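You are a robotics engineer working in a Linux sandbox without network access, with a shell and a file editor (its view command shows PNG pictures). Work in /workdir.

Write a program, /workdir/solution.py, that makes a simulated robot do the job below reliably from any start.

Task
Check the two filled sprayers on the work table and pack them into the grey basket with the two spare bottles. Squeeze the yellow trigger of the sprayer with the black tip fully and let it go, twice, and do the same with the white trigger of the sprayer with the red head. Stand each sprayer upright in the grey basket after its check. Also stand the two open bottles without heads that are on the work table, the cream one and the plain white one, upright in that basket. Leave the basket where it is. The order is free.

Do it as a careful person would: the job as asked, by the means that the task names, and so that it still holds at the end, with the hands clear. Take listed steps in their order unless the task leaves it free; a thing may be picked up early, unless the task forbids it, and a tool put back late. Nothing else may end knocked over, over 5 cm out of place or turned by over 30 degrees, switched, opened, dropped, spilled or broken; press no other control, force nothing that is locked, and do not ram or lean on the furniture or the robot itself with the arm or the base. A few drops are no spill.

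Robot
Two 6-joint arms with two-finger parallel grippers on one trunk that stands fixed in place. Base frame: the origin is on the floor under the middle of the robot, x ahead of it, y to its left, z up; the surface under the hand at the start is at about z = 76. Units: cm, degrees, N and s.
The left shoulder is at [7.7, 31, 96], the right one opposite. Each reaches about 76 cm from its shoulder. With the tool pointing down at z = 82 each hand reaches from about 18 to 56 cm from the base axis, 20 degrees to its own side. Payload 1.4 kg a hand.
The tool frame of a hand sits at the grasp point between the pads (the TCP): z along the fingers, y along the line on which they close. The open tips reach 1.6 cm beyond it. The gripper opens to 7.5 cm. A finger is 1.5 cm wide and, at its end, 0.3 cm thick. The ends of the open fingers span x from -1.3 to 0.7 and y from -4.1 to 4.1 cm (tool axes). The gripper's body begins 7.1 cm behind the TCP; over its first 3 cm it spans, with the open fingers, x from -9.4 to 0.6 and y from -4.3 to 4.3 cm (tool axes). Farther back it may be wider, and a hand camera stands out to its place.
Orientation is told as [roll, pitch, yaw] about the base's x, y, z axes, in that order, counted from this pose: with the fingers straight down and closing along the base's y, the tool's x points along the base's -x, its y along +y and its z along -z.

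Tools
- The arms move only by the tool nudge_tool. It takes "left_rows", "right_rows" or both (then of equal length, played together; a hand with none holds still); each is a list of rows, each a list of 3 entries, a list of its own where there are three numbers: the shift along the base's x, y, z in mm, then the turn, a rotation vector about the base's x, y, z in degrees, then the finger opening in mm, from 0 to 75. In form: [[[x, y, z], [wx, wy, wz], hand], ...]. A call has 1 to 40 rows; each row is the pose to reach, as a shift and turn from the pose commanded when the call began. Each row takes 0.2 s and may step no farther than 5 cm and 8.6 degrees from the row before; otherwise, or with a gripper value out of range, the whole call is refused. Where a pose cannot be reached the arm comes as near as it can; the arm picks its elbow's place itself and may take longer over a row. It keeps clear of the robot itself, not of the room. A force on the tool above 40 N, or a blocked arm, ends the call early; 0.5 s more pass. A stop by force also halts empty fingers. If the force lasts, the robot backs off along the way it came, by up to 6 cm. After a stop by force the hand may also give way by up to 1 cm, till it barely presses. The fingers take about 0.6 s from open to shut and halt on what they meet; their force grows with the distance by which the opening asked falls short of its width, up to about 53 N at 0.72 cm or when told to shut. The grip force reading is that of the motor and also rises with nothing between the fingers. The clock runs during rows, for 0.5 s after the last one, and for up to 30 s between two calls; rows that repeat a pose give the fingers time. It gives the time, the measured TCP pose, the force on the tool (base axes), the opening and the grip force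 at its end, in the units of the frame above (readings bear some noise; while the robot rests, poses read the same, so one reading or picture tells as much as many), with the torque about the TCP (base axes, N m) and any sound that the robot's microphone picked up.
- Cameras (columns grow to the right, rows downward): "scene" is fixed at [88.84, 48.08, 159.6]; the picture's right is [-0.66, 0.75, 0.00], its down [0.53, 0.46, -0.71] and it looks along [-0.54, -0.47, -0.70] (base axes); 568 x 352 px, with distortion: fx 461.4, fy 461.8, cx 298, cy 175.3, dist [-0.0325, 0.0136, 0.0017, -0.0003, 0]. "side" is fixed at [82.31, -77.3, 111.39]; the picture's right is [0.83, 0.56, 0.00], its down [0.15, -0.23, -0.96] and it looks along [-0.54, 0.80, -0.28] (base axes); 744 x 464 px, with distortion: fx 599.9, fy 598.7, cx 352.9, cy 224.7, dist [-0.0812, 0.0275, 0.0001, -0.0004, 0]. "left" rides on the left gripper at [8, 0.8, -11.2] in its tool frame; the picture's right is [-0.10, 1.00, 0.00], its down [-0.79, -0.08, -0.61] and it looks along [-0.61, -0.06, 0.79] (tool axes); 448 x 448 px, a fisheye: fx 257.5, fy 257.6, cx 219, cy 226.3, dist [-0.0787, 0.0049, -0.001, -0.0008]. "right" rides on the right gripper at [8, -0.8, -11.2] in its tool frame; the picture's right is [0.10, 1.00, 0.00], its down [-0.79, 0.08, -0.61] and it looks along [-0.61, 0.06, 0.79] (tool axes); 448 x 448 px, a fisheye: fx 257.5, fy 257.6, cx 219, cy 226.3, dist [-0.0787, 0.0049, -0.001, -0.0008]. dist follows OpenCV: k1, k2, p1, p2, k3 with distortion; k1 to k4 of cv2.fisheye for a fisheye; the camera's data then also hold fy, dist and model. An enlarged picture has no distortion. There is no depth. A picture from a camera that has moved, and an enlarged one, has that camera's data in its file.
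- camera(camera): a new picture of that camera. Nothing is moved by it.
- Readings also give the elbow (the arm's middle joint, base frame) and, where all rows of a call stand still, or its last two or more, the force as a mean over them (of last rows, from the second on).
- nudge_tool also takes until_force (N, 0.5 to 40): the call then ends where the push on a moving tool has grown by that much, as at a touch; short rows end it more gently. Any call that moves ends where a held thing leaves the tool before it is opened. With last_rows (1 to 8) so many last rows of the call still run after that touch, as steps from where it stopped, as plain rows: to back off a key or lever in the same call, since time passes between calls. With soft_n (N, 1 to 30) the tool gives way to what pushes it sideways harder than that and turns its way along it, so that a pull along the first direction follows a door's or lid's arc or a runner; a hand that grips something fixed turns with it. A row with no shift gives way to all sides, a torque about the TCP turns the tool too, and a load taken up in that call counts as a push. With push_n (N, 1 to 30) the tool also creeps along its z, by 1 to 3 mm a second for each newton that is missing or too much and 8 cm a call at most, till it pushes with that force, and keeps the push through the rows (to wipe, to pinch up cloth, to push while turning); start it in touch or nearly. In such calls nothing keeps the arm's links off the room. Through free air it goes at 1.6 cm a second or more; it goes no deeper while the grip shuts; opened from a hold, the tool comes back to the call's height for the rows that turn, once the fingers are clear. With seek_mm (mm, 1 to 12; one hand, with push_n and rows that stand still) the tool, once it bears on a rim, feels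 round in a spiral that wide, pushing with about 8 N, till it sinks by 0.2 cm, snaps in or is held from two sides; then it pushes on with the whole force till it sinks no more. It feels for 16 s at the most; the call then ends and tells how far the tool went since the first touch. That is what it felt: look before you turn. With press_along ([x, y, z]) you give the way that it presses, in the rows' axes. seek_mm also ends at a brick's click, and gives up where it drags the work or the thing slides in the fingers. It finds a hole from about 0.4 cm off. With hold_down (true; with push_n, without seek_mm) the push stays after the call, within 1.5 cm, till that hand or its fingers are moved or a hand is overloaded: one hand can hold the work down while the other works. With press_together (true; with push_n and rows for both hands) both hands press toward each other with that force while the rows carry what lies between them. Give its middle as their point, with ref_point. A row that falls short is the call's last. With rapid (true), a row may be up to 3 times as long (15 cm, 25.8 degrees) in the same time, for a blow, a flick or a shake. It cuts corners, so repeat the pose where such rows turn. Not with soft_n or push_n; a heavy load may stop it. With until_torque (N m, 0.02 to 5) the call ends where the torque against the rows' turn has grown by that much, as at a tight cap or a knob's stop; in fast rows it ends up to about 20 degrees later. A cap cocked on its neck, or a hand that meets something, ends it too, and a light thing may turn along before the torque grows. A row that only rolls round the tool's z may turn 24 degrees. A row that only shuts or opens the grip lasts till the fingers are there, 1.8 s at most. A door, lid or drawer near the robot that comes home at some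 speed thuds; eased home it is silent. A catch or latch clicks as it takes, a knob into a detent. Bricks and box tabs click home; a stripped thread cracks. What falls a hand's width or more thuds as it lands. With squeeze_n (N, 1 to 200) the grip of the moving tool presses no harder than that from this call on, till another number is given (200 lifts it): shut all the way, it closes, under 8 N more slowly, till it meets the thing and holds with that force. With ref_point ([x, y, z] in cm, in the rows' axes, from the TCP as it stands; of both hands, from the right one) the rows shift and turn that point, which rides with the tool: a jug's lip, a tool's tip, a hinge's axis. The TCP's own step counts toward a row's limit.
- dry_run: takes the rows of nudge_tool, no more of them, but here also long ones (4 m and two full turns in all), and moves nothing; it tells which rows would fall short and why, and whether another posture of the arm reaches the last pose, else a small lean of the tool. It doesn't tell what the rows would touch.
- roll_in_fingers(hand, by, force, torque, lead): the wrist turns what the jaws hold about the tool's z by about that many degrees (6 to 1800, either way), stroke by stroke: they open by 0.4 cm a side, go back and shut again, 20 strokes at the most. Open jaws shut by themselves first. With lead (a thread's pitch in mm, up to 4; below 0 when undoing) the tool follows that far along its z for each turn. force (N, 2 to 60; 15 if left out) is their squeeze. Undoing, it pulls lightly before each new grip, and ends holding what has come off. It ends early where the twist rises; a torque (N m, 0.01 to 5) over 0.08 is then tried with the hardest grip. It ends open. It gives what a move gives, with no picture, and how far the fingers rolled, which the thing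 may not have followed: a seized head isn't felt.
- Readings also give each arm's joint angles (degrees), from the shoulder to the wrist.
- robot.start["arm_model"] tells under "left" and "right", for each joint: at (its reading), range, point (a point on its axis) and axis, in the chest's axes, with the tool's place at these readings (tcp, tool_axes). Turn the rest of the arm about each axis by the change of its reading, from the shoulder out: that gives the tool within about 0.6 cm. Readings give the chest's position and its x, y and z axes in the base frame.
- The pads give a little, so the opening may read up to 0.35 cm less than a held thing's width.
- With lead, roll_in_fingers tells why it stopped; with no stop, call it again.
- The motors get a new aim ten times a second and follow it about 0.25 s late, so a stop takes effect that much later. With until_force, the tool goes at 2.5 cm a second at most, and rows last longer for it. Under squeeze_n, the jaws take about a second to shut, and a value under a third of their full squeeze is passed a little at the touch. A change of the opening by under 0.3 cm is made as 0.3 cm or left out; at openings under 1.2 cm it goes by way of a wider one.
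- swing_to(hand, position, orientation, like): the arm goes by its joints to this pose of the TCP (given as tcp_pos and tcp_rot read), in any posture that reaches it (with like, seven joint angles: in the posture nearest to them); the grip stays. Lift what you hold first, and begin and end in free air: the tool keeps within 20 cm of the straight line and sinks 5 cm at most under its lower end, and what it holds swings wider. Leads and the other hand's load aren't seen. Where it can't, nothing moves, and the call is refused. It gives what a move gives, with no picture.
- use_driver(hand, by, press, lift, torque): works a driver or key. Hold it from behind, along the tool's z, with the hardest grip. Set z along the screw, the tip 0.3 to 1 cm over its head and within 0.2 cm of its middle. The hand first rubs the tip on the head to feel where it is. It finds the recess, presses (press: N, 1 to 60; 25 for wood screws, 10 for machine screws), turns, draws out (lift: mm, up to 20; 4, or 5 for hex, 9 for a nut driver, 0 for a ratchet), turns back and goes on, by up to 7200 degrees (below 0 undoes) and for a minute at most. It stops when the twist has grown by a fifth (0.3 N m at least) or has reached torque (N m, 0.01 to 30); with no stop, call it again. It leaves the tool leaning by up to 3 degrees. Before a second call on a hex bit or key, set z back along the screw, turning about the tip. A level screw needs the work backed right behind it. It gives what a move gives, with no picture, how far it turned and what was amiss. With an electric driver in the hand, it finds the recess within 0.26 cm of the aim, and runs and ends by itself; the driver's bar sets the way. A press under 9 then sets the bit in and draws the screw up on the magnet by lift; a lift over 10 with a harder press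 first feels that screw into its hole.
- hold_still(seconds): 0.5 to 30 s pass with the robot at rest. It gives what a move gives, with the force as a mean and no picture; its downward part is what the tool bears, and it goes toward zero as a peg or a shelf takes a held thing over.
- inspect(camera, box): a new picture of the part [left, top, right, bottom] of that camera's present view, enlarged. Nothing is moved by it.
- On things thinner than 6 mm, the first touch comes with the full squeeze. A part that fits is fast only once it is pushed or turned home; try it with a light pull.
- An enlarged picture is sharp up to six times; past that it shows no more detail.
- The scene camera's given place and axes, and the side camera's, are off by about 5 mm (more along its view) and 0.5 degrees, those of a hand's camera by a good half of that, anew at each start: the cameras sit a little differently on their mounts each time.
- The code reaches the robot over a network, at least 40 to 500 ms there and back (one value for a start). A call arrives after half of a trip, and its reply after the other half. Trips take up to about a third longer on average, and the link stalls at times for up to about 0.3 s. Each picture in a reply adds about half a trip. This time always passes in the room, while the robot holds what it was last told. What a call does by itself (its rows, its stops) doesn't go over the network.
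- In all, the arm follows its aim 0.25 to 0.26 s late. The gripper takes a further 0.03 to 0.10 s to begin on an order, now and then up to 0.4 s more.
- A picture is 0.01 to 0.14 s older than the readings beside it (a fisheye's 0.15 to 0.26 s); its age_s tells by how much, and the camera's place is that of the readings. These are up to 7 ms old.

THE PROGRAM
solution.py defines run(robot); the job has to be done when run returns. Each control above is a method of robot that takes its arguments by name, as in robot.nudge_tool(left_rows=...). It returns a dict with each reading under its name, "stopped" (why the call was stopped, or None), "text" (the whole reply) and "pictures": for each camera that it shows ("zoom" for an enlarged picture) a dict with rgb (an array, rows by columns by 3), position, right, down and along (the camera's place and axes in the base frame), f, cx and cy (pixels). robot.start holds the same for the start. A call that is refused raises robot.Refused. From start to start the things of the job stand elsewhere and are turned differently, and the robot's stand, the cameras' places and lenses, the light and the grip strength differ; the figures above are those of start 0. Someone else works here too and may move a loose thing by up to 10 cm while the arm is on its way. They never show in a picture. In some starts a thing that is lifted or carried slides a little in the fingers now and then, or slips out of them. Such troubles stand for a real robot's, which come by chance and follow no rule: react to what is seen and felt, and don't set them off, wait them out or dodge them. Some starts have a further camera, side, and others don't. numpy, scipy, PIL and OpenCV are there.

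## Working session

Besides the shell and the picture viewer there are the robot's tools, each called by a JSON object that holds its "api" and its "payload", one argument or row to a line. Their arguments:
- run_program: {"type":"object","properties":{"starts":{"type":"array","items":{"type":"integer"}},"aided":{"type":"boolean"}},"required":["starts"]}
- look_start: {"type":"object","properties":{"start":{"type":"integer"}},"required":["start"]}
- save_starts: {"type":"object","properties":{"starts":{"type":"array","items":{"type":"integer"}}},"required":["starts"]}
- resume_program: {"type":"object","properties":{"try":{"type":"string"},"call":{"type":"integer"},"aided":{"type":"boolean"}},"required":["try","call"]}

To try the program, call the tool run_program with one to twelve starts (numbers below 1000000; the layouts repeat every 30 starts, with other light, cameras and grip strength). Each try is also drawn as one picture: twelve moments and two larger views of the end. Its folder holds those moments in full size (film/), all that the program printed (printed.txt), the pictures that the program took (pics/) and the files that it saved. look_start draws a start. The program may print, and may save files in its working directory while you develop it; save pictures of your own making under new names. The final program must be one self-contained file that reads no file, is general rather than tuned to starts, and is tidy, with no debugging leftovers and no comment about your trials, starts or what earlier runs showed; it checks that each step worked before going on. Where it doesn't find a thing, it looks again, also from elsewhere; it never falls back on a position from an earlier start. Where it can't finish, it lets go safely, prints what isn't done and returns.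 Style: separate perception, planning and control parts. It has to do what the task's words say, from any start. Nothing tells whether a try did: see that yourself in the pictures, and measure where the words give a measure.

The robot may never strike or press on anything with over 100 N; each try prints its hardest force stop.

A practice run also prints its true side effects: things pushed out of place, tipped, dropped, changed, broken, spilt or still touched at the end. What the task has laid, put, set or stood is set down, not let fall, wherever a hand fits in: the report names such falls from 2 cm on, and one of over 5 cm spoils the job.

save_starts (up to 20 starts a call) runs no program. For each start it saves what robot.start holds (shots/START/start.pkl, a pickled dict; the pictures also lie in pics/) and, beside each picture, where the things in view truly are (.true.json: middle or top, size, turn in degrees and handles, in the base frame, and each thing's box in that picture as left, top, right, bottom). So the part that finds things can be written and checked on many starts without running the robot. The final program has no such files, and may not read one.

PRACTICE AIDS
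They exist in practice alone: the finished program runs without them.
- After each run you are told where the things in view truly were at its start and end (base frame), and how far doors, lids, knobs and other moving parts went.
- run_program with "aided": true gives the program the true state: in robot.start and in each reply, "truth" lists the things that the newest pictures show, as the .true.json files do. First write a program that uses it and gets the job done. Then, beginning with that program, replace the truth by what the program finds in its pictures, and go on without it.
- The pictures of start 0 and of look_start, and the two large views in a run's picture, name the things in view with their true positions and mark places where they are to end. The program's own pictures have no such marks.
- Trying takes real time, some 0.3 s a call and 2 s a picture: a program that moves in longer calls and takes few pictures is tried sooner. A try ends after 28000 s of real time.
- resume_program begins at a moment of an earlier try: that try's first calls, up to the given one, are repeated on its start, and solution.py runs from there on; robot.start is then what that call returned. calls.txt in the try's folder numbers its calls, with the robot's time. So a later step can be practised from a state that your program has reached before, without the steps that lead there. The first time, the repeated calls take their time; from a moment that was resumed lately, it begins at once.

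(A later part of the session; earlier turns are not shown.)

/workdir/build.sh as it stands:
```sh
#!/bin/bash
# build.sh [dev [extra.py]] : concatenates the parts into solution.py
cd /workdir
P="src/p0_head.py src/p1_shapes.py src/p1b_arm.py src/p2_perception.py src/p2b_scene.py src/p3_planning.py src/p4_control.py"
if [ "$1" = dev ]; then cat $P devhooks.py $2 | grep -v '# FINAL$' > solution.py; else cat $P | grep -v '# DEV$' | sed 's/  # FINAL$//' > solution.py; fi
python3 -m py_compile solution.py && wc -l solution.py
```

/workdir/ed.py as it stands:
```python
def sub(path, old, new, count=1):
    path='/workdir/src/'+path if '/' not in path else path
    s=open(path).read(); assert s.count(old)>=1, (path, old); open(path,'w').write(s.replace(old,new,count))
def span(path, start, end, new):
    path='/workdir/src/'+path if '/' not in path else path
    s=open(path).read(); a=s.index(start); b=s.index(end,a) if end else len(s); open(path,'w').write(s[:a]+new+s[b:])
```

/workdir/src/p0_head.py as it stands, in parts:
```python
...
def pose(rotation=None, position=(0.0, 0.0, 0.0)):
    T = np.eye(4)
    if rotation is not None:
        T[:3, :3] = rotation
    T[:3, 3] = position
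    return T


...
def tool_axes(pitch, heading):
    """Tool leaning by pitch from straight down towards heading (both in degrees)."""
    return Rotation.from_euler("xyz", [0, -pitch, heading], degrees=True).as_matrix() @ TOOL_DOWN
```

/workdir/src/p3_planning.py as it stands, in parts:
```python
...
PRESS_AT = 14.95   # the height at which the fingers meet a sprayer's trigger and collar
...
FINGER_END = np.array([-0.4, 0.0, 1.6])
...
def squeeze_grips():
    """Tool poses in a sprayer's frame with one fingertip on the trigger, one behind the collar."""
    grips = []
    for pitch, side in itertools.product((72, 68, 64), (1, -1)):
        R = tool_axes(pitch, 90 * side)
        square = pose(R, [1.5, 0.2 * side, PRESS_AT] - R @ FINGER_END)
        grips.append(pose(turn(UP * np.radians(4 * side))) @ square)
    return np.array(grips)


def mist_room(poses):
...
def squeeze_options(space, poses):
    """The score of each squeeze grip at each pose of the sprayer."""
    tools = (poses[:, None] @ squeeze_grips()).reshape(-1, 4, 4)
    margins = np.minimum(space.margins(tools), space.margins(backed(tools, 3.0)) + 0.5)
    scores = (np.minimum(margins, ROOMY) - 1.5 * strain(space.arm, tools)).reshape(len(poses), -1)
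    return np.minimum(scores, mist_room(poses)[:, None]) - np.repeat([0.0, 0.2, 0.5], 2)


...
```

```bash
cd /workdir; grep -v "^ 0\.\|detect\|agree" runs/036_start52022/dev.txt | cut -c1-330 | sed -n 95,260p
```

```text
  look039 c184 y basket[0.8, -0.2, -0.0] red head[0.8, -0.2, -0.0] lack tip[0.8, -0.4, -0.0] n bottle[0.7, -0.2, -0.0] n bottle[0.7, -0.3, 0.0]
   settle 2.06r 0.22 0.10 sag [0.2 0.1 0.1]
  look040 c187 y basket[0.8, -0.2, -0.0] red head[0.8, -0.1, -0.0] lack tip[0.8, -0.4, -0.0] n bottle[0.7, -0.2, -0.0] n bottle[0.7, -0.3, 0.0]
   settle 1.93 0.47 0.23 0.16 0.11 sag [0.4 0.2 0.7]
  look041 c192 y basket[0.8, -0.2, -0.0] red head[0.8, -0.1, -0.0] lack tip[0.8, -0.4, -0.0] n bottle[0.7, -0.2, -0.0] n bottle[0.7, -0.3, 0.0]
   settle 0.15 sag [0.4 0.2 0.7]
   stroke 5.81 32.4
   !! ['heard: click']
  look042 c195 red-trig 10.5 y basket[0.8, -0.2, -0.0] red head[0.6, -0.2, -0.1] tilt 0/2 lack tip[0.8, -0.4, -0.0] n bottle[0.7, -0.2, -0.0] n bottle[0.7, -0.3, 0.0]
   squeezed 5.62 12.0 53.3 1
  look043 c199 y basket[0.8, -0.2, -0.0] red head[0.7, -0.2, -0.0] lack tip[0.8, -0.4, -0.0] n bottle[0.7, -0.2, -0.0] n bottle[0.7, -0.3, 0.0]
   released 7.5 0.0
Setback: the trigger of the sprayer with the red head did not go all the way in.
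  look044 c206 y basket[0.7, -0.2, -0.0] red head[0.6, -0.2, -0.0] lack tip[0.7, -0.3, -0.0] n bottle[0.6, -0.1, -0.0] n bottle[0.7, -0.2, 0.0]
PICK sprayer with the red head right 1.1 pitch 150 [ 1.5  0.  18.5]
  look045 c210 y basket[0.7, -0.2, -0.0] red head[0.6, -0.2, -0.0] lack tip[0.7, -0.3, -0.0] n bottle[0.6, -0.1, -0.0] n bottle[0.7, -0.2, 0.0]
  look046 c214 y basket[0.7, -0.2, -0.0] red head[0.6, -0.2, -0.0] lack tip[0.7, -0.3, -0.0] n bottle[0.6, -0.1, -0.0] n bottle[0.7, -0.2, -0.0]
   settle 4.96 0.45 0.32 0.33 0.33 0.37 0.37 sag [0.3 0.5 0.5]
  look047 c222 y basket[0.7, -0.2, -0.0] red head[0.6, -0.2, -0.0] lack tip[0.7, -0.3, -0.0] n bottle[0.6, -0.1, -0.0] n bottle[0.7, -0.2, -0.0]
   gripped 1.83 42.2
   settle 1.04 0.50 sag [0.6 0.7 1. ]
  look048 c228 y basket[0.7, -0.2, -0.0] red head[0.7, -0.1, -0.1] tilt 2/2 lack tip[0.7, -0.3, -0.0] n bottle[0.6, -0.1, -0.0] n bottle[0.7, -0.2, -0.0]
   load 1.79 [ 0.87 -0.03 20.91] 151 z 76.12 q [0.73 1.  ]
Setback: the sprayer with the red head has slid in the fingers.
   lower 0.09 -> -0.04 [0.6 0.7 0.4]
  look049 c233 y basket[0.7, -0.2, -0.0] red head[0.7, -0.1, -0.1] tilt 0/0 lack tip[0.7, -0.3, -0.0] n bottle[0.6, -0.1, -0.0] n bottle[0.7, -0.2, -0.0]
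   load 1.79 [ 0.87 -0.04 20.92] 151 z 76.01 q [0.76 1.  ]
  look050 c238 y basket[0.7, -0.2, -0.0] red head[0.7, -0.2, 0.0] lack tip[0.8, -0.3, -0.0] n bottle[0.6, -0.1, -0.0] n bottle[0.7, -0.2, -0.0]
   !! ['right hand out of reach, approached as far as the arm can: row 2 (row 2: joint 4 at its end (1 is at the shoulder); short by 0.4 cm and 0.0 degrees)']
  look051 c244 y basket[0.7, -0.1, -0.0] red head[0.7, -0.1, 0.0] lack tip[0.7, -0.3, -0.0] n bottle[0.6, -0.1, -0.0] n bottle[0.7, -0.2, -0.0]
PICK sprayer with the red head right 0.8 pitch 160 [ 1.5  0.  18.5]
  look052 c248 y basket[0.7, -0.1, -0.0] red head[0.7, -0.1, 0.0] lack tip[0.8, -0.3, -0.0] n bottle[0.6, -0.1, -0.0] n bottle[0.7, -0.2, -0.0]
  look053 c252 y basket[0.7, -0.1, -0.0] red head[0.7, -0.1, 0.0] lack tip[0.8, -0.3, -0.0] n bottle[0.6, -0.1, -0.0] n bottle[0.7, -0.2, -0.0]
   settle 4.93 0.38 0.14 sag [ 0.3 -1.6  4.6]
  look054 c255 y basket[0.7, -0.1, -0.0] red head[0.7, -0.1, -0.0] lack tip[0.8, -0.3, -0.0] n bottle[0.6, -0.1, -0.0] n bottle[0.7, -0.2, -0.0]
   gripped 1.85 42.0
   settle 0.94 0.20 sag [ 0.8 -1.4  5.5]
  look055 c261 y basket[0.7, -0.1, -0.0] red head[0.7, -0.0, -0.1] tilt 1/1 lack tip[0.8, -0.3, -0.0] n bottle[0.6, -0.1, -0.0] n bottle[0.7, -0.2, -0.0]
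   load 1.85 [ 1.49  0.05 18.15] 161 z 78.29 q [0.55 0.9 ]
  look056 c265 y basket[0.7, -0.1, -0.0] red head[0.7, -0.0, -0.2] tilt 2/2 lack tip[0.8, -0.3, -0.0] n bottle[0.6, -0.1, -0.0] n bottle[0.7, -0.2, -0.0]
   load 1.85 [1.450e+00 1.000e-02 1.815e+01] 161 z 77.95 q [0.5 0.9]
   settle 0.11 sag [ 0.8 -1.2  5.7]
   lower 0.97 -> -0.07 [ 0.9 -1.2  5.4]
   lower -0.07 -> -0.09 [ 1.  -1.1  4.6]
  look057 c271 y basket[0.7, -0.1, -0.0] red head[0.7, -0.1, -0.1] tilt 0/0 lack tip[0.8, -0.3, -0.0] n bottle[0.6, -0.1, -0.0] n bottle[0.7, -0.2, -0.0]
   load 1.85 [1.430e+00 1.000e-02 1.813e+01] 161 z 76.0 q [0.51 0.91]
  look058 c276 y basket[0.7, -0.1, -0.0] red head[0.6, -0.0, 0.0] lack tip[0.8, -0.3, -0.0] n bottle[0.6, -0.1, -0.0] n bottle[0.7, -0.2, -0.0]
CHECK sprayer with the red head right 1.1
  look059 c281 y basket[0.7, -0.2, -0.0] red head[0.7, -0.0, 0.0] lack tip[0.8, -0.3, -0.0] n bottle[0.6, -0.1, -0.0] n bottle[0.7, -0.2, -0.0]
  look060 c285 y basket[0.7, -0.2, -0.0] red head[0.7, -0.0, -0.0] lack tip[0.8, -0.3, -0.0] n bottle[0.6, -0.1, -0.0] n bottle[0.7, -0.2, -0.0]
   settle 2.18r 0.21 0.11 sag [ 0.4 -1.6  4.6]
  look061 c288 y basket[0.7, -0.2, -0.0] red head[0.7, -0.0, 0.0] lack tip[0.8, -0.3, -0.0] n bottle[0.6, -0.1, -0.0] n bottle[0.7, -0.2, -0.0]
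   settle 1.91 0.15r 0.48 0.09 sag [ 0.7 -1.3  5.2]
  look062 c292 y basket[0.7, -0.2, -0.0] red head[0.7, -0.1, 0.0] lack tip[0.8, -0.3, -0.0] n bottle[0.6, -0.1, -0.0] n bottle[0.7, -0.2, -0.0]
   settle 0.17 sag [ 0.7 -1.3  5.2]
   stroke 5.82 31.0
   !! ['heard: click']
  look063 c295 red-trig 20.0 y basket[0.7, -0.2, -0.0] red head[0.6, -0.3, -0.4] tilt 0/6 lack tip[0.8, -0.3, -0.0] n bottle[0.6, -0.1, -0.0] n bottle[0.7, -0.2, -0.0]
   squeezed 4.89 22.0 54.2 1
  look064 c299 y basket[0.7, -0.2, -0.0] red head[0.7, -0.1, -0.0] lack tip[0.8, -0.3, -0.0] n bottle[0.6, -0.1, -0.0] n bottle[0.7, -0.2, -0.0]
   released 7.47 0.0
   settle 0.81r 0.38 0.36 0.06 sag [ 0.7 -1.2  5.2]
   stroke 5.86 30.4
   !! ['heard: click']
  look065 c305 red-trig 20.0 y basket[0.7, -0.2, -0.0] red head[0.5, -0.1, -0.4] tilt 0/6 lack tip[0.8, -0.3, -0.0] n bottle[0.6, -0.1, -0.0] n bottle[0.7, -0.2, -0.0]
   squeezed 4.94 18.0 53.6 1
  look066 c309 y basket[0.7, -0.2, -0.0] red head[0.6, -0.1, -0.0] lack tip[0.8, -0.3, -0.0] n bottle[0.6, -0.1, -0.0] n bottle[0.7, -0.2, -0.0]
   released 7.5 0.0
   settle 0.90r 0.75 0.14 sag [ 0.8 -1.5  5.2]
PICK sprayer with the black tip left 1.6 pitch 155 [ 0.8  0.  18.5]
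  look067 c317 y basket[0.7, -0.2, -0.0] red head[0.6, -0.1, -0.0] lack tip[0.7, -0.3, -0.0] n bottle[0.6, -0.1, -0.0] n bottle[0.7, -0.2, -0.0]
  look068 c321 y basket[0.7, -0.2, -0.0] red head[0.6, -0.1, -0.0] lack tip[0.8, -0.3, -0.0] n bottle[0.6, -0.1, -0.0] n bottle[0.7, -0.2, -0.0]
   settle 4.75r 0.22 sag [0.6 0.1 0.1]
  look069 c323 y basket[0.7, -0.2, -0.0] red head[0.6, -0.1, -0.0] lack tip[0.8, -0.3, -0.0] n bottle[0.6, -0.1, -0.0] n bottle[0.7, -0.2, -0.0]
   gripped 1.82 41.3
   settle 0.95 0.18 sag [1.1 0.  0.9]
  look070 c329 y basket[0.7, -0.2, -0.0] red head[0.6, -0.1, -0.0] lack tip[0.8, -0.4, -0.0] tilt 1/1 n bottle[0.6, -0.1, -0.0] n bottle[0.7, -0.2, -0.0]
   load 1.81 [ 4.800e-01 -2.000e-02  2.077e+01] 155 z 76.2 q [0.64 0.91]
Setback: the sprayer with the black tip has slid in the fingers.
   lower 0.19 -> 0.08 [0.8 0.1 0.2]
  look071 c334 y basket[0.7, -0.2, -0.0] red head[0.6, -0.1, -0.0] lack tip[0.9, -0.3, -0.1] tilt 0/0 n bottle[0.6, -0.1, -0.0] n bottle[0.7, -0.2, -0.0]
   load 1.79 [ 0.46  0.03 20.78] 155 z 76.05 q [0.67 0.91]
  look072 c339 y basket[0.7, -0.2, -0.0] red head[0.6, -0.1, -0.0] lack tip[0.8, -0.3, 0.0] n bottle[0.6, -0.1, -0.0] n bottle[0.7, -0.2, -0.0]
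   !! ['left hand out of reach, approached as far as the arm can: row 3 (row 3: joint 4 at its end (1 is at the shoulder); short by 0.7 cm and 0.0 degrees)']
  look073 c345 y basket[0.7, -0.2, -0.0] red head[0.6, -0.2, -0.0] lack tip[0.8, -0.4, 0.0] n bottle[0.6, -0.1, -0.0] n bottle[0.7, -0.2, -0.0]
PICK sprayer with the red head right 1.6 pitch 135 [ 1.5  0.  18.4]
  look074 c349 y basket[0.7, -0.2, -0.0] red head[0.6, -0.2, -0.0] lack tip[0.8, -0.4, 0.0] n bottle[0.6, -0.1, -0.0] n bottle[0.7, -0.2, -0.0]
  look075 c353 y basket[0.7, -0.2, -0.0] red head[0.6, -0.2, -0.0] lack tip[0.8, -0.4, 0.0] n bottle[0.6, -0.1, -0.0] n bottle[0.6, -0.2, -0.0]
   settle 5.04 0.16r 0.35 0.34 0.33 0.22 sag [ 0.7 -1.5  5.3]
  look076 c359 y basket[0.7, -0.2, -0.0] red head[0.6, -0.1, -0.0] lack tip[0.8, -0.4, 0.0] n bottle[0.6, -0.1, -0.0] n bottle[0.6, -0.2, -0.0]
   gripped 1.83 41.9
   settle 1.49r 0.46 sag [ 1.7 -1.   6.8]
  look077 c365 y basket[0.7, -0.2, -0.0] red head[0.7, -0.1, -0.1] tilt 1/2 lack tip[0.8, -0.4, 0.0] n bottle[0.6, -0.1, -0.0] n bottle[0.6, -0.2, -0.0]
   load 1.82 [ 1.53  0.02 18.63] 136 z 77.72 q [0.54 0.95]
  look078 c372 y basket[0.7, -0.3, -0.0] red head[0.6, -0.3, -0.1] tilt 2/2 lack tip[0.8, -0.3, -0.0] n bottle[0.6, -0.1, -0.0] n bottle[0.7, -0.2, -0.0]
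   load 1.81 [ 1.57  0.   18.66] 136 z 86.77 q [0.59 0.95]
PLACE [ 8.9 -4.8  0.3]
   settle 0.90r 0.70 0.81 1.35r 0.55 0.73 0.12 sag [ 1.1 -0.7  8.5]
   settle 0.78 0.62 0.14 sag [2.  0.2 7.8]
   lower 0.99 -> 0.27 [ 1.7 -0.2  7.2]
   lower 0.27 -> 0.03 [ 1.5 -0.5  6.7]
   lower 0.03 -> -0.0 [ 1.2 -0.8  5.9]
  look079 c387 y basket[0.7, -0.3, -0.0] red head[0.7, -0.3, -0.1] tilt 1/1 lack tip[0.8, -0.4, -0.0] n bottle[0.6, -0.1, -0.0] n bottle[0.7, -0.3, -0.0]
   load 1.81 [ 1.470e+00 -1.000e-02  1.863e+01] 136 z 76.35 q [0.58 0.95]
   !! ["right hand out of reach, approached as far as the arm can: row 1 (row 1: the arm can't take that pose from this posture; short by 0.0 cm and 3.0 degrees)"]
  look080 c392 y basket[0.7, -0.3, -0.0] red head[0.7, -0.3, 0.0] lack tip[0.8, -0.4, -0.0] n bottle[0.6, -0.1, -0.0] n bottle[0.7, -0.3, -0.0]
PICK first open bottle right 1.9 pitch 145 [ 0.   0.  12.8]
  look081 c397 y basket[0.6, -0.3, -0.0] red head[0.7, -0.3, 0.0] lack tip[0.8, -0.4, -0.0] n bottle[0.6, -0.1, 0.0] n bottle[0.7, -0.3, -0.0]
  look082 c402 y basket[0.6, -0.2, -0.0] red head[0.7, -0.3, 0.0] lack tip[0.8, -0.4, -0.0] n bottle[0.6, -0.1, 0.0] n bottle[0.7, -0.2, -0.0]
   settle 4.99 0.38 0.30 0.32 0.10 sag [ 0.6 -1.4  4.9]
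  look083 c407 y basket[0.6, -0.2, -0.0] red head[0.7, -0.3, 0.0] lack tip[0.8, -0.4, -0.0] n bottle[0.6, -0.2, 0.0] n bottle[0.7, -0.2, -0.0]
   gripped 3.55 16.6
   settle 0.95 0.28 sag [ 1.  -1.   5.8]
  look084 c413 y basket[0.6, -0.1, -0.0] red head[0.7, -0.3, 0.0] lack tip[0.8, -0.4, -0.0] n bottle[0.8, -0.1, -0.2] tilt 2/1 n bottle[0.7, -0.2, -0.0]
   load 3.54 [-0.22 -0.04 12.82] 145 z 78.19 q [0.92 1.  ]
  look085 c418 y basket[0.6, -0.2, -0.0] red head[0.7, -0.3, 0.0] lack tip[0.8, -0.4, -0.0] n bottle[0.7, -0.2, -0.1] tilt 1/0 n bottle[0.7, -0.3, -0.0]
   load 3.54 [-0.18 -0.03 12.77] 145 z 87.5 q [0.61 1.  ]
PLACE [-8.9  4.8  0.3]
   settle 0.10 sag [ 0.6 -1.2  5.3]
   settle 0.30 0.17 sag [ 0.8 -1.2  5.2]
   lower 0.87 -> -0.1 [ 0.7 -1.3  4.9]
   lower -0.1 -> -0.12 [ 0.  -2.   4.2]
  look086 c425 y basket[0.6, -0.3, -0.0] red head[0.7, -0.3, 0.0] lack tip[0.8, -0.4, -0.0] n bottle[0.8, -0.1, -0.1] tilt 0/0 n bottle[0.7, -0.3, -0.0]
   load 3.54 [-0.19 -0.03 12.87] 143 z 76.2 q [0.66 1.  ]
  look087 c430 y basket[0.7, -0.3, -0.0] red head[0.7, -0.3, 0.0] lack tip[0.8, -0.4, -0.0] n bottle[0.7, -0.2, 0.0] n bottle[0.7, -0.3, -0.0]
PICK sprayer with the black tip left 1.1 pitch 155 [ 0.8  0.  18.5]
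  look088 c435 y basket[0.7, -0.3, -0.0] red head[0.7, -0.2, 0.0] lack tip[0.8, -0.4, -0.0] n bottle[0.7, -0.2, 0.0] n bottle[0.7, -0.3, -0.0]
  look089 c439 y basket[0.7, -0.3, -0.0] red head[0.7, -0.3, 0.0] lack tip[0.8, -0.4, -0.0] n bottle[0.7, -0.2, 0.0] n bottle[0.7, -0.2, -0.0]
   settle 4.85r 0.51 0.37 0.38 0.04 sag [ 0.7 -1.6  4.5]
  look090 c444 y basket[0.7, -0.3, -0.0] red head[0.7, -0.3, 0.0] lack tip[0.8, -0.3, -0.0] n bottle[0.7, -0.2, 0.0] n bottle[0.7, -0.2, -0.0]
   gripped 1.85 42.6
   settle 0.69 sag [ 1.  -1.7  5.1]
  look091 c449 y basket[0.7, -0.3, -0.0] red head[0.7, -0.3, 0.0] lack tip[0.8, -0.3, -0.1] tilt 1/1 n bottle[0.7, -0.2, 0.0] n bottle[0.7, -0.2, -0.0]
   load 1.85 [ 0.79 -0.06 18.63] 155 z 77.51 q [0.7  0.94]
  look092 c454 y basket[0.7, -0.2, -0.0] red head[0.6, -0.2, 0.0] lack tip[0.7, -0.3, -0.1] tilt 1/1 n bottle[0.7, -0.2, -0.0] n bottle[0.7, -0.3, -0.0]
   load 1.83 [ 0.78 -0.05 18.68] 156 z 87.57 q [0.54 0.94]
  look093 c458 y basket[0.7, -0.2, -0.0] red head[0.6, -0.2, 0.0] lack tip[0.7, -0.2, -0.1] tilt 0/0 n bottle[0.7, -0.2, -0.0] n bottle[0.7, -0.3, -0.0]
   load 1.82 [ 0.74 -0.08 18.71] 155 z 87.59 q [0.52 0.94]
PLACE [3.  4.8 0.3]
   settle 0.15 sag [ 0.9 -2.   5.2]
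   settle 0.33 0.27 sag [ 1.3 -2.3  5.6]
   lower 0.85 -> 0.24 [ 1.2 -2.3  5. ]
   lower 0.24 -> -0.09 [ 1.1 -2.2  4.5]
   lower -0.09 -> -0.11 [ 1.  -2.2  3.7]
  look094 c466 y basket[0.6, -0.2, -0.0] red head[0.7, -0.2, 0.0] lack tip[0.7, -0.2, -0.1] tilt 1/1 n bottle[0.8, -0.2, -0.0] n bottle[0.7, -0.3, -0.0]
   load 1.82 [ 0.83 -0.08 18.65] 155 z 76.31 q [0.58 0.93]
  look095 c471 y basket[0.6, -0.2, -0.0] red head[0.7, -0.3, 0.0] lack tip[0.7, -0.2, 0.0] n bottle[0.8, -0.2, -0.0] n bottle[0.7, -0.3, -0.0]
  look096 c476 y basket[0.7, -0.2, -0.0] red head[0.7, -0.2, -0.0] lack tip[0.8, -0.2, 0.0] n bottle[0.8, -0.1, -0.0] n bottle[0.8, -0.2, -0.0]
The job is done.
```

```bash
cd /workdir; python3 - <<'EOF'
from ed import *
sub('src/p3_planning.py','''    """Tool poses in a sprayer's frame with one fingertip on the trigger, one behind the collar."""
    grips = []
    for pitch, side in itertools.product((72, 68, 64), (1, -1)):
        R = tool_axes(pitch, 90 * side)
        square = pose(R, [1.5, 0.2 * side, PRESS_AT] - R @ FINGER_END)
''','''    """Tool poses in a sprayer's frame with one fingertip on the trigger, one behind the collar.

    The fingers come in nearly level and only just past the middle, so as to stay under the head.
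    """
    grips = []
    for (pitch, depth), side in itertools.product(((72, 0.2), (68, 0.1)), (1, -1)):
        R = tool_axes(pitch, 90 * side)
        square = pose(R, [1.5, depth * side, PRESS_AT] - R @ FINGER_END)
''')
sub('src/p3_planning.py','np.repeat([0.0, 0.2, 0.5], 2)','np.repeat([0.0, 0.2], 2)')
EOF
./build.sh dev; export OMP_NUM_THREADS=1; (python3 t20.py 100 130 10 > o1.txt 2>&1 &) ; python3 t20.py 0 30 0 > o2.txt 2>&1; sleep 20; cut -c1-6 o2.txt | grep -c ok; cut -c1-200 o1.txt
```

```text
2095 solution.py
30
100 ok  en bottle->[56. 19.] 81 (turn rSt p25 1.5[1 3.7] -75 +6) sq1.8 (turn lSn p40 1.4[1 4.2] 90 +6) sq1.7 rSt p50 1.7[2 2.7] rb p35 1.9[2 3.1] rSt p55 1.6[3 2.4] lb p35 1.9[3 2.8]
101 ok  en bottle->[61. 39.] -74 sq1.8 sq1.8 lb p45 1.8[2 3.4] lSt p65 1.5[3 2.4] rb p35 1.9[2 2.7] rSt p65 1.5[2 2.9]
102 ok   red head->[ 39. -33.] -70 sq2.0 sq1.8 rSt p55 1.7[2 1.9] rb p35 1.9[2 2.5] rSt p75 1.4[2 3.0] lb p35 1.8[2 2.5]
103 ok  en bottle->[ 55. -35.] -163 sq2.0 sq2.0 lb p55 1.7[2 3.0] rSt p75 1.4[2 2.7] (turn lSt p70 1.0[1 1.5] -60 +0) rSt p40 1.7[2 2.8] rb p45 1.8[3 3.3]
104 ok  en bottle->[57. 36.] 12 sq1.8 sq1.8 rb p65 1.6[2 2.4] lb p55 1.7[2 2.6] lSt p65 1.5[2 2.7] rSt p65 1.5[2 2.8]
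105 ok  black tip->[42. 32.] 90 sq1.9 sq1.7 lSt p55 1.6[2 2.0] rb p45 1.8[2 2.8] (turn lSt p10 1.1[1 3.0] 75 +0) lSt p40 1.7[2 2.7] lb p35 1.9[4 3.3]
106 ok  en bottle->[ 54. -20.] -92 sq1.7 sq1.7 rb p55 1.7[2 2.2] lSt p60 1.6[2 2.9] rSt p75 1.4[2 2.1] lb p45 1.8[2 2.9]
107 ok  en bottle->[61. 29.] 0 sq1.8 sq1.8 rb p35 1.8[2 2.2] lb p35 1.8[2 2.6] lSt p65 1.5[2 2.7] rSt p65 1.5[2 2.8]
108 ok   red head->[ 34. -31.] -97 sq1.8 (turn rSt p10 1.4[1 3.4] -97 +3) sq1.7 lb p55 1.7[2 2.8] lSt p75 1.4[2 2.1] rb p45 1.8[2 2.8] rSt p65 1.5[2 2.4]
109 ok  en bottle->[ 54. -40.] -11 (turn lSt p5 1.4[1 3.6] 90 +6) sq1.8 (turn rSt p10 1.4[1 3.6] -60 +3) sq1.8 rSt p50 1.7[2 2.4] lb p45 1.7[3 2.4] rb p35 1.9[2 2.8] rSt p65 1.5[2 2.3]
110 ok  en bottle->[59. 32.] -112 sq1.8 sq1.8 rSt p65 1.5[2 2.9] lSt p65 1.5[2 1.5] rb p35 1.9[2 3.0] lb p35 1.9[2 2.6]
111 FAIL black tip->[45. 38.] 98 sq2.0 sq1.9 rb p55 1.7[2 2.3] lSt p65 1.5[3 2.4] lb p45 1.7[2 2.7] NOPLAN
112 ok   red head->[ 37. -29.] -114 sq1.7 (turn lSt p20 1.5[1 3.0] 90 +6) sq1.7 rb p45 1.9[2 2.2] lb p35 1.8[2 2.9] rSn p40 1.6[2 2.9] lSt p20 1.5[2 2.3]
113 ok  black tip->[40. 31.] 96 sq1.8 sq1.8 lb p45 1.8[2 3.1] rb p35 1.8[2 2.9] lSt p65 1.5[2 2.6] (turn lSt p5 1.4[1 3.3] 81 +0) lSt p40 1.7[3 3.2]
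114 ok   red head->[ 46. -22.] -80 sq2.0 sq2.0 lb p45 1.7[2 2.5] lSt p65 1.5[3 0.5] rb p45 1.8[3 2.3] (turn rSt p70 1.0[1 1.5] 75 +0) lSt p35 1.6[3 3.0]
115 ok  en bottle->[ 54. -37.] -86 (turn rSt p10 1.4[1 3.6] -75 +6) sq1.9 (turn lSt p5 1.4[1 3.6] 90 +6) sq1.8 lb p25 1.8[2 2.7] rSt p35 1.6[2 2.6] rb p35 1.9[2 3.1] rSt p65 1.5[2 2.3]
116 ok   red head->[ 44. -34.] -67 sq1.8 sq1.8 rSt p65 1.6[2 2.7] rb p35 1.8[2 2.6] rSt p65 1.5[2 2.7] lb p35 1.8[2 3.4]
117 ok   red head->[ 41. -26.] -97 sq1.9 sq1.7 lb p45 1.8[2 2.1] rSn p40 1.5[2 1.9] rb p35 1.8[4 2.1] rSt p55 1.6[2 2.0]
118 ok  black tip->[37. 25.] 76 (turn lSt p5 1.4[1 3.6] 91 +0) sq1.8 (turn rSt p10 1.4[1 3.3] -60 +3) sq1.8 lb p35 1.8[2 2.8] rSt p40 1.7[2 2.7] rb p35 2.0[3 3.0] rSt p60 1.5[4 2.1]
119 ok  en bottle->[55. 35.] 1 (turn rSt p10 1.4[1 3.6] -75 +6) sq1.9 (turn lSt p5 1.4[1 3.6] 90 +6) sq1.8 lSt p60 1.6[2 2.2] rb p35 1.9[2 2.1] rSt p65 1.5[3 2.3] lb p35 1.9[2 2.5]
120 ok  black tip->[42. 24.] 98 sq1.9 sq1.7 rb p55 1.7[2 2.9] lSt p75 1.4[2 2.1] lb p55 1.6[2 2.4] lSn p45 1.5[2 2.9]
121 ok  black tip->[34. 41.] 94 sq1.7 (turn lSt p40 1.6[1 5.0] 94 +3) sq1.7 lb p45 1.8[2 2.9] lSt p55 1.6[3 1.6] rb p35 1.9[2 3.1] lSt p40 1.7[2 2.9]
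122 ok  en bottle->[56. 46.] -86 (turn lSt p20 1.5[1 3.6] 90 +6) sq1.7 (turn rSt p5 1.3[1 2.5] -75 +3) sq1.5 lb p25 1.8[3 2.3] rb p35 1.8[3 2.4] lSt p20 1.5[4 1.7] lSt p50 1.7[5 0.8]
123 ok  en bottle->[ 53. -23.] -155 sq1.8 sq1.8 lb p55 1.7[2 2.3] lSt p65 1.5[2 2.0] rb p35 1.9[3 0.4] rSt p65 1.5[2 2.9]
124 ok  en bottle->[62. 17.] 32 (turn lSt p5 1.4[1 3.6] 90 +6) sq1.8 (turn rSt p10 1.3[1 3.5] -45 +0) sq1.7 rSt p45 1.8[3 2.7] lb p35 1.8[2 2.6] rb p35 1.9[2 2.5] rSt p65 1.5[2 2.3]
125 ok  en bottle->[57. 39.] 103 (turn lSn p40 1.5[1 4.5] 91 +6) sq1.7 (turn rSt p25 1.2[1 3.7] -45 +0) sq1.4 rSt p40 1.8[2 2.8] lb p35 1.9[2 2.5] rb p35 2.0[2 2.8] rSt p55 1.6[2 2.2]
126 ok  black tip->[36. 25.] 114 sq1.6 (turn rSt p10 1.4[1 3.6] -75 +6) sq1.9 lSt p60 1.6[2 2.2] rb p45 1.8[2 2.7] lSn p40 1.6[2 3.1] lb p35 1.9[3 2.1]
127 ok  en bottle->[ 53. -30.] 111 sq1.7 sq1.7 rb p35 1.8[4 2.2] rSt p60 1.6[2 2.6] lb p45 1.8[2 2.7] rSt p25 1.5[2 2.5]
128 ok  en bottle->[ 52. -25.] -91 sq1.8 sq1.8 lb p45 1.8[2 2.6] lSt p65 1.5[3 1.6] rb p35 1.9[2 2.8] rSt p65 1.5[2 2.8]
129 ok  en bottle->[ 46. -29.] 109 (turn rSt p25 1.5[1 2.5] -60 +3) sq1.7 (turn lSn p40 1.4[1 4.2] 90 +6) sq1.7 rSt p40 1.8[2 2.5] rb p35 2.0[2 2.8] rSt p55 1.6[3 2.4] lb p35 1.9[2 2.6]
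```

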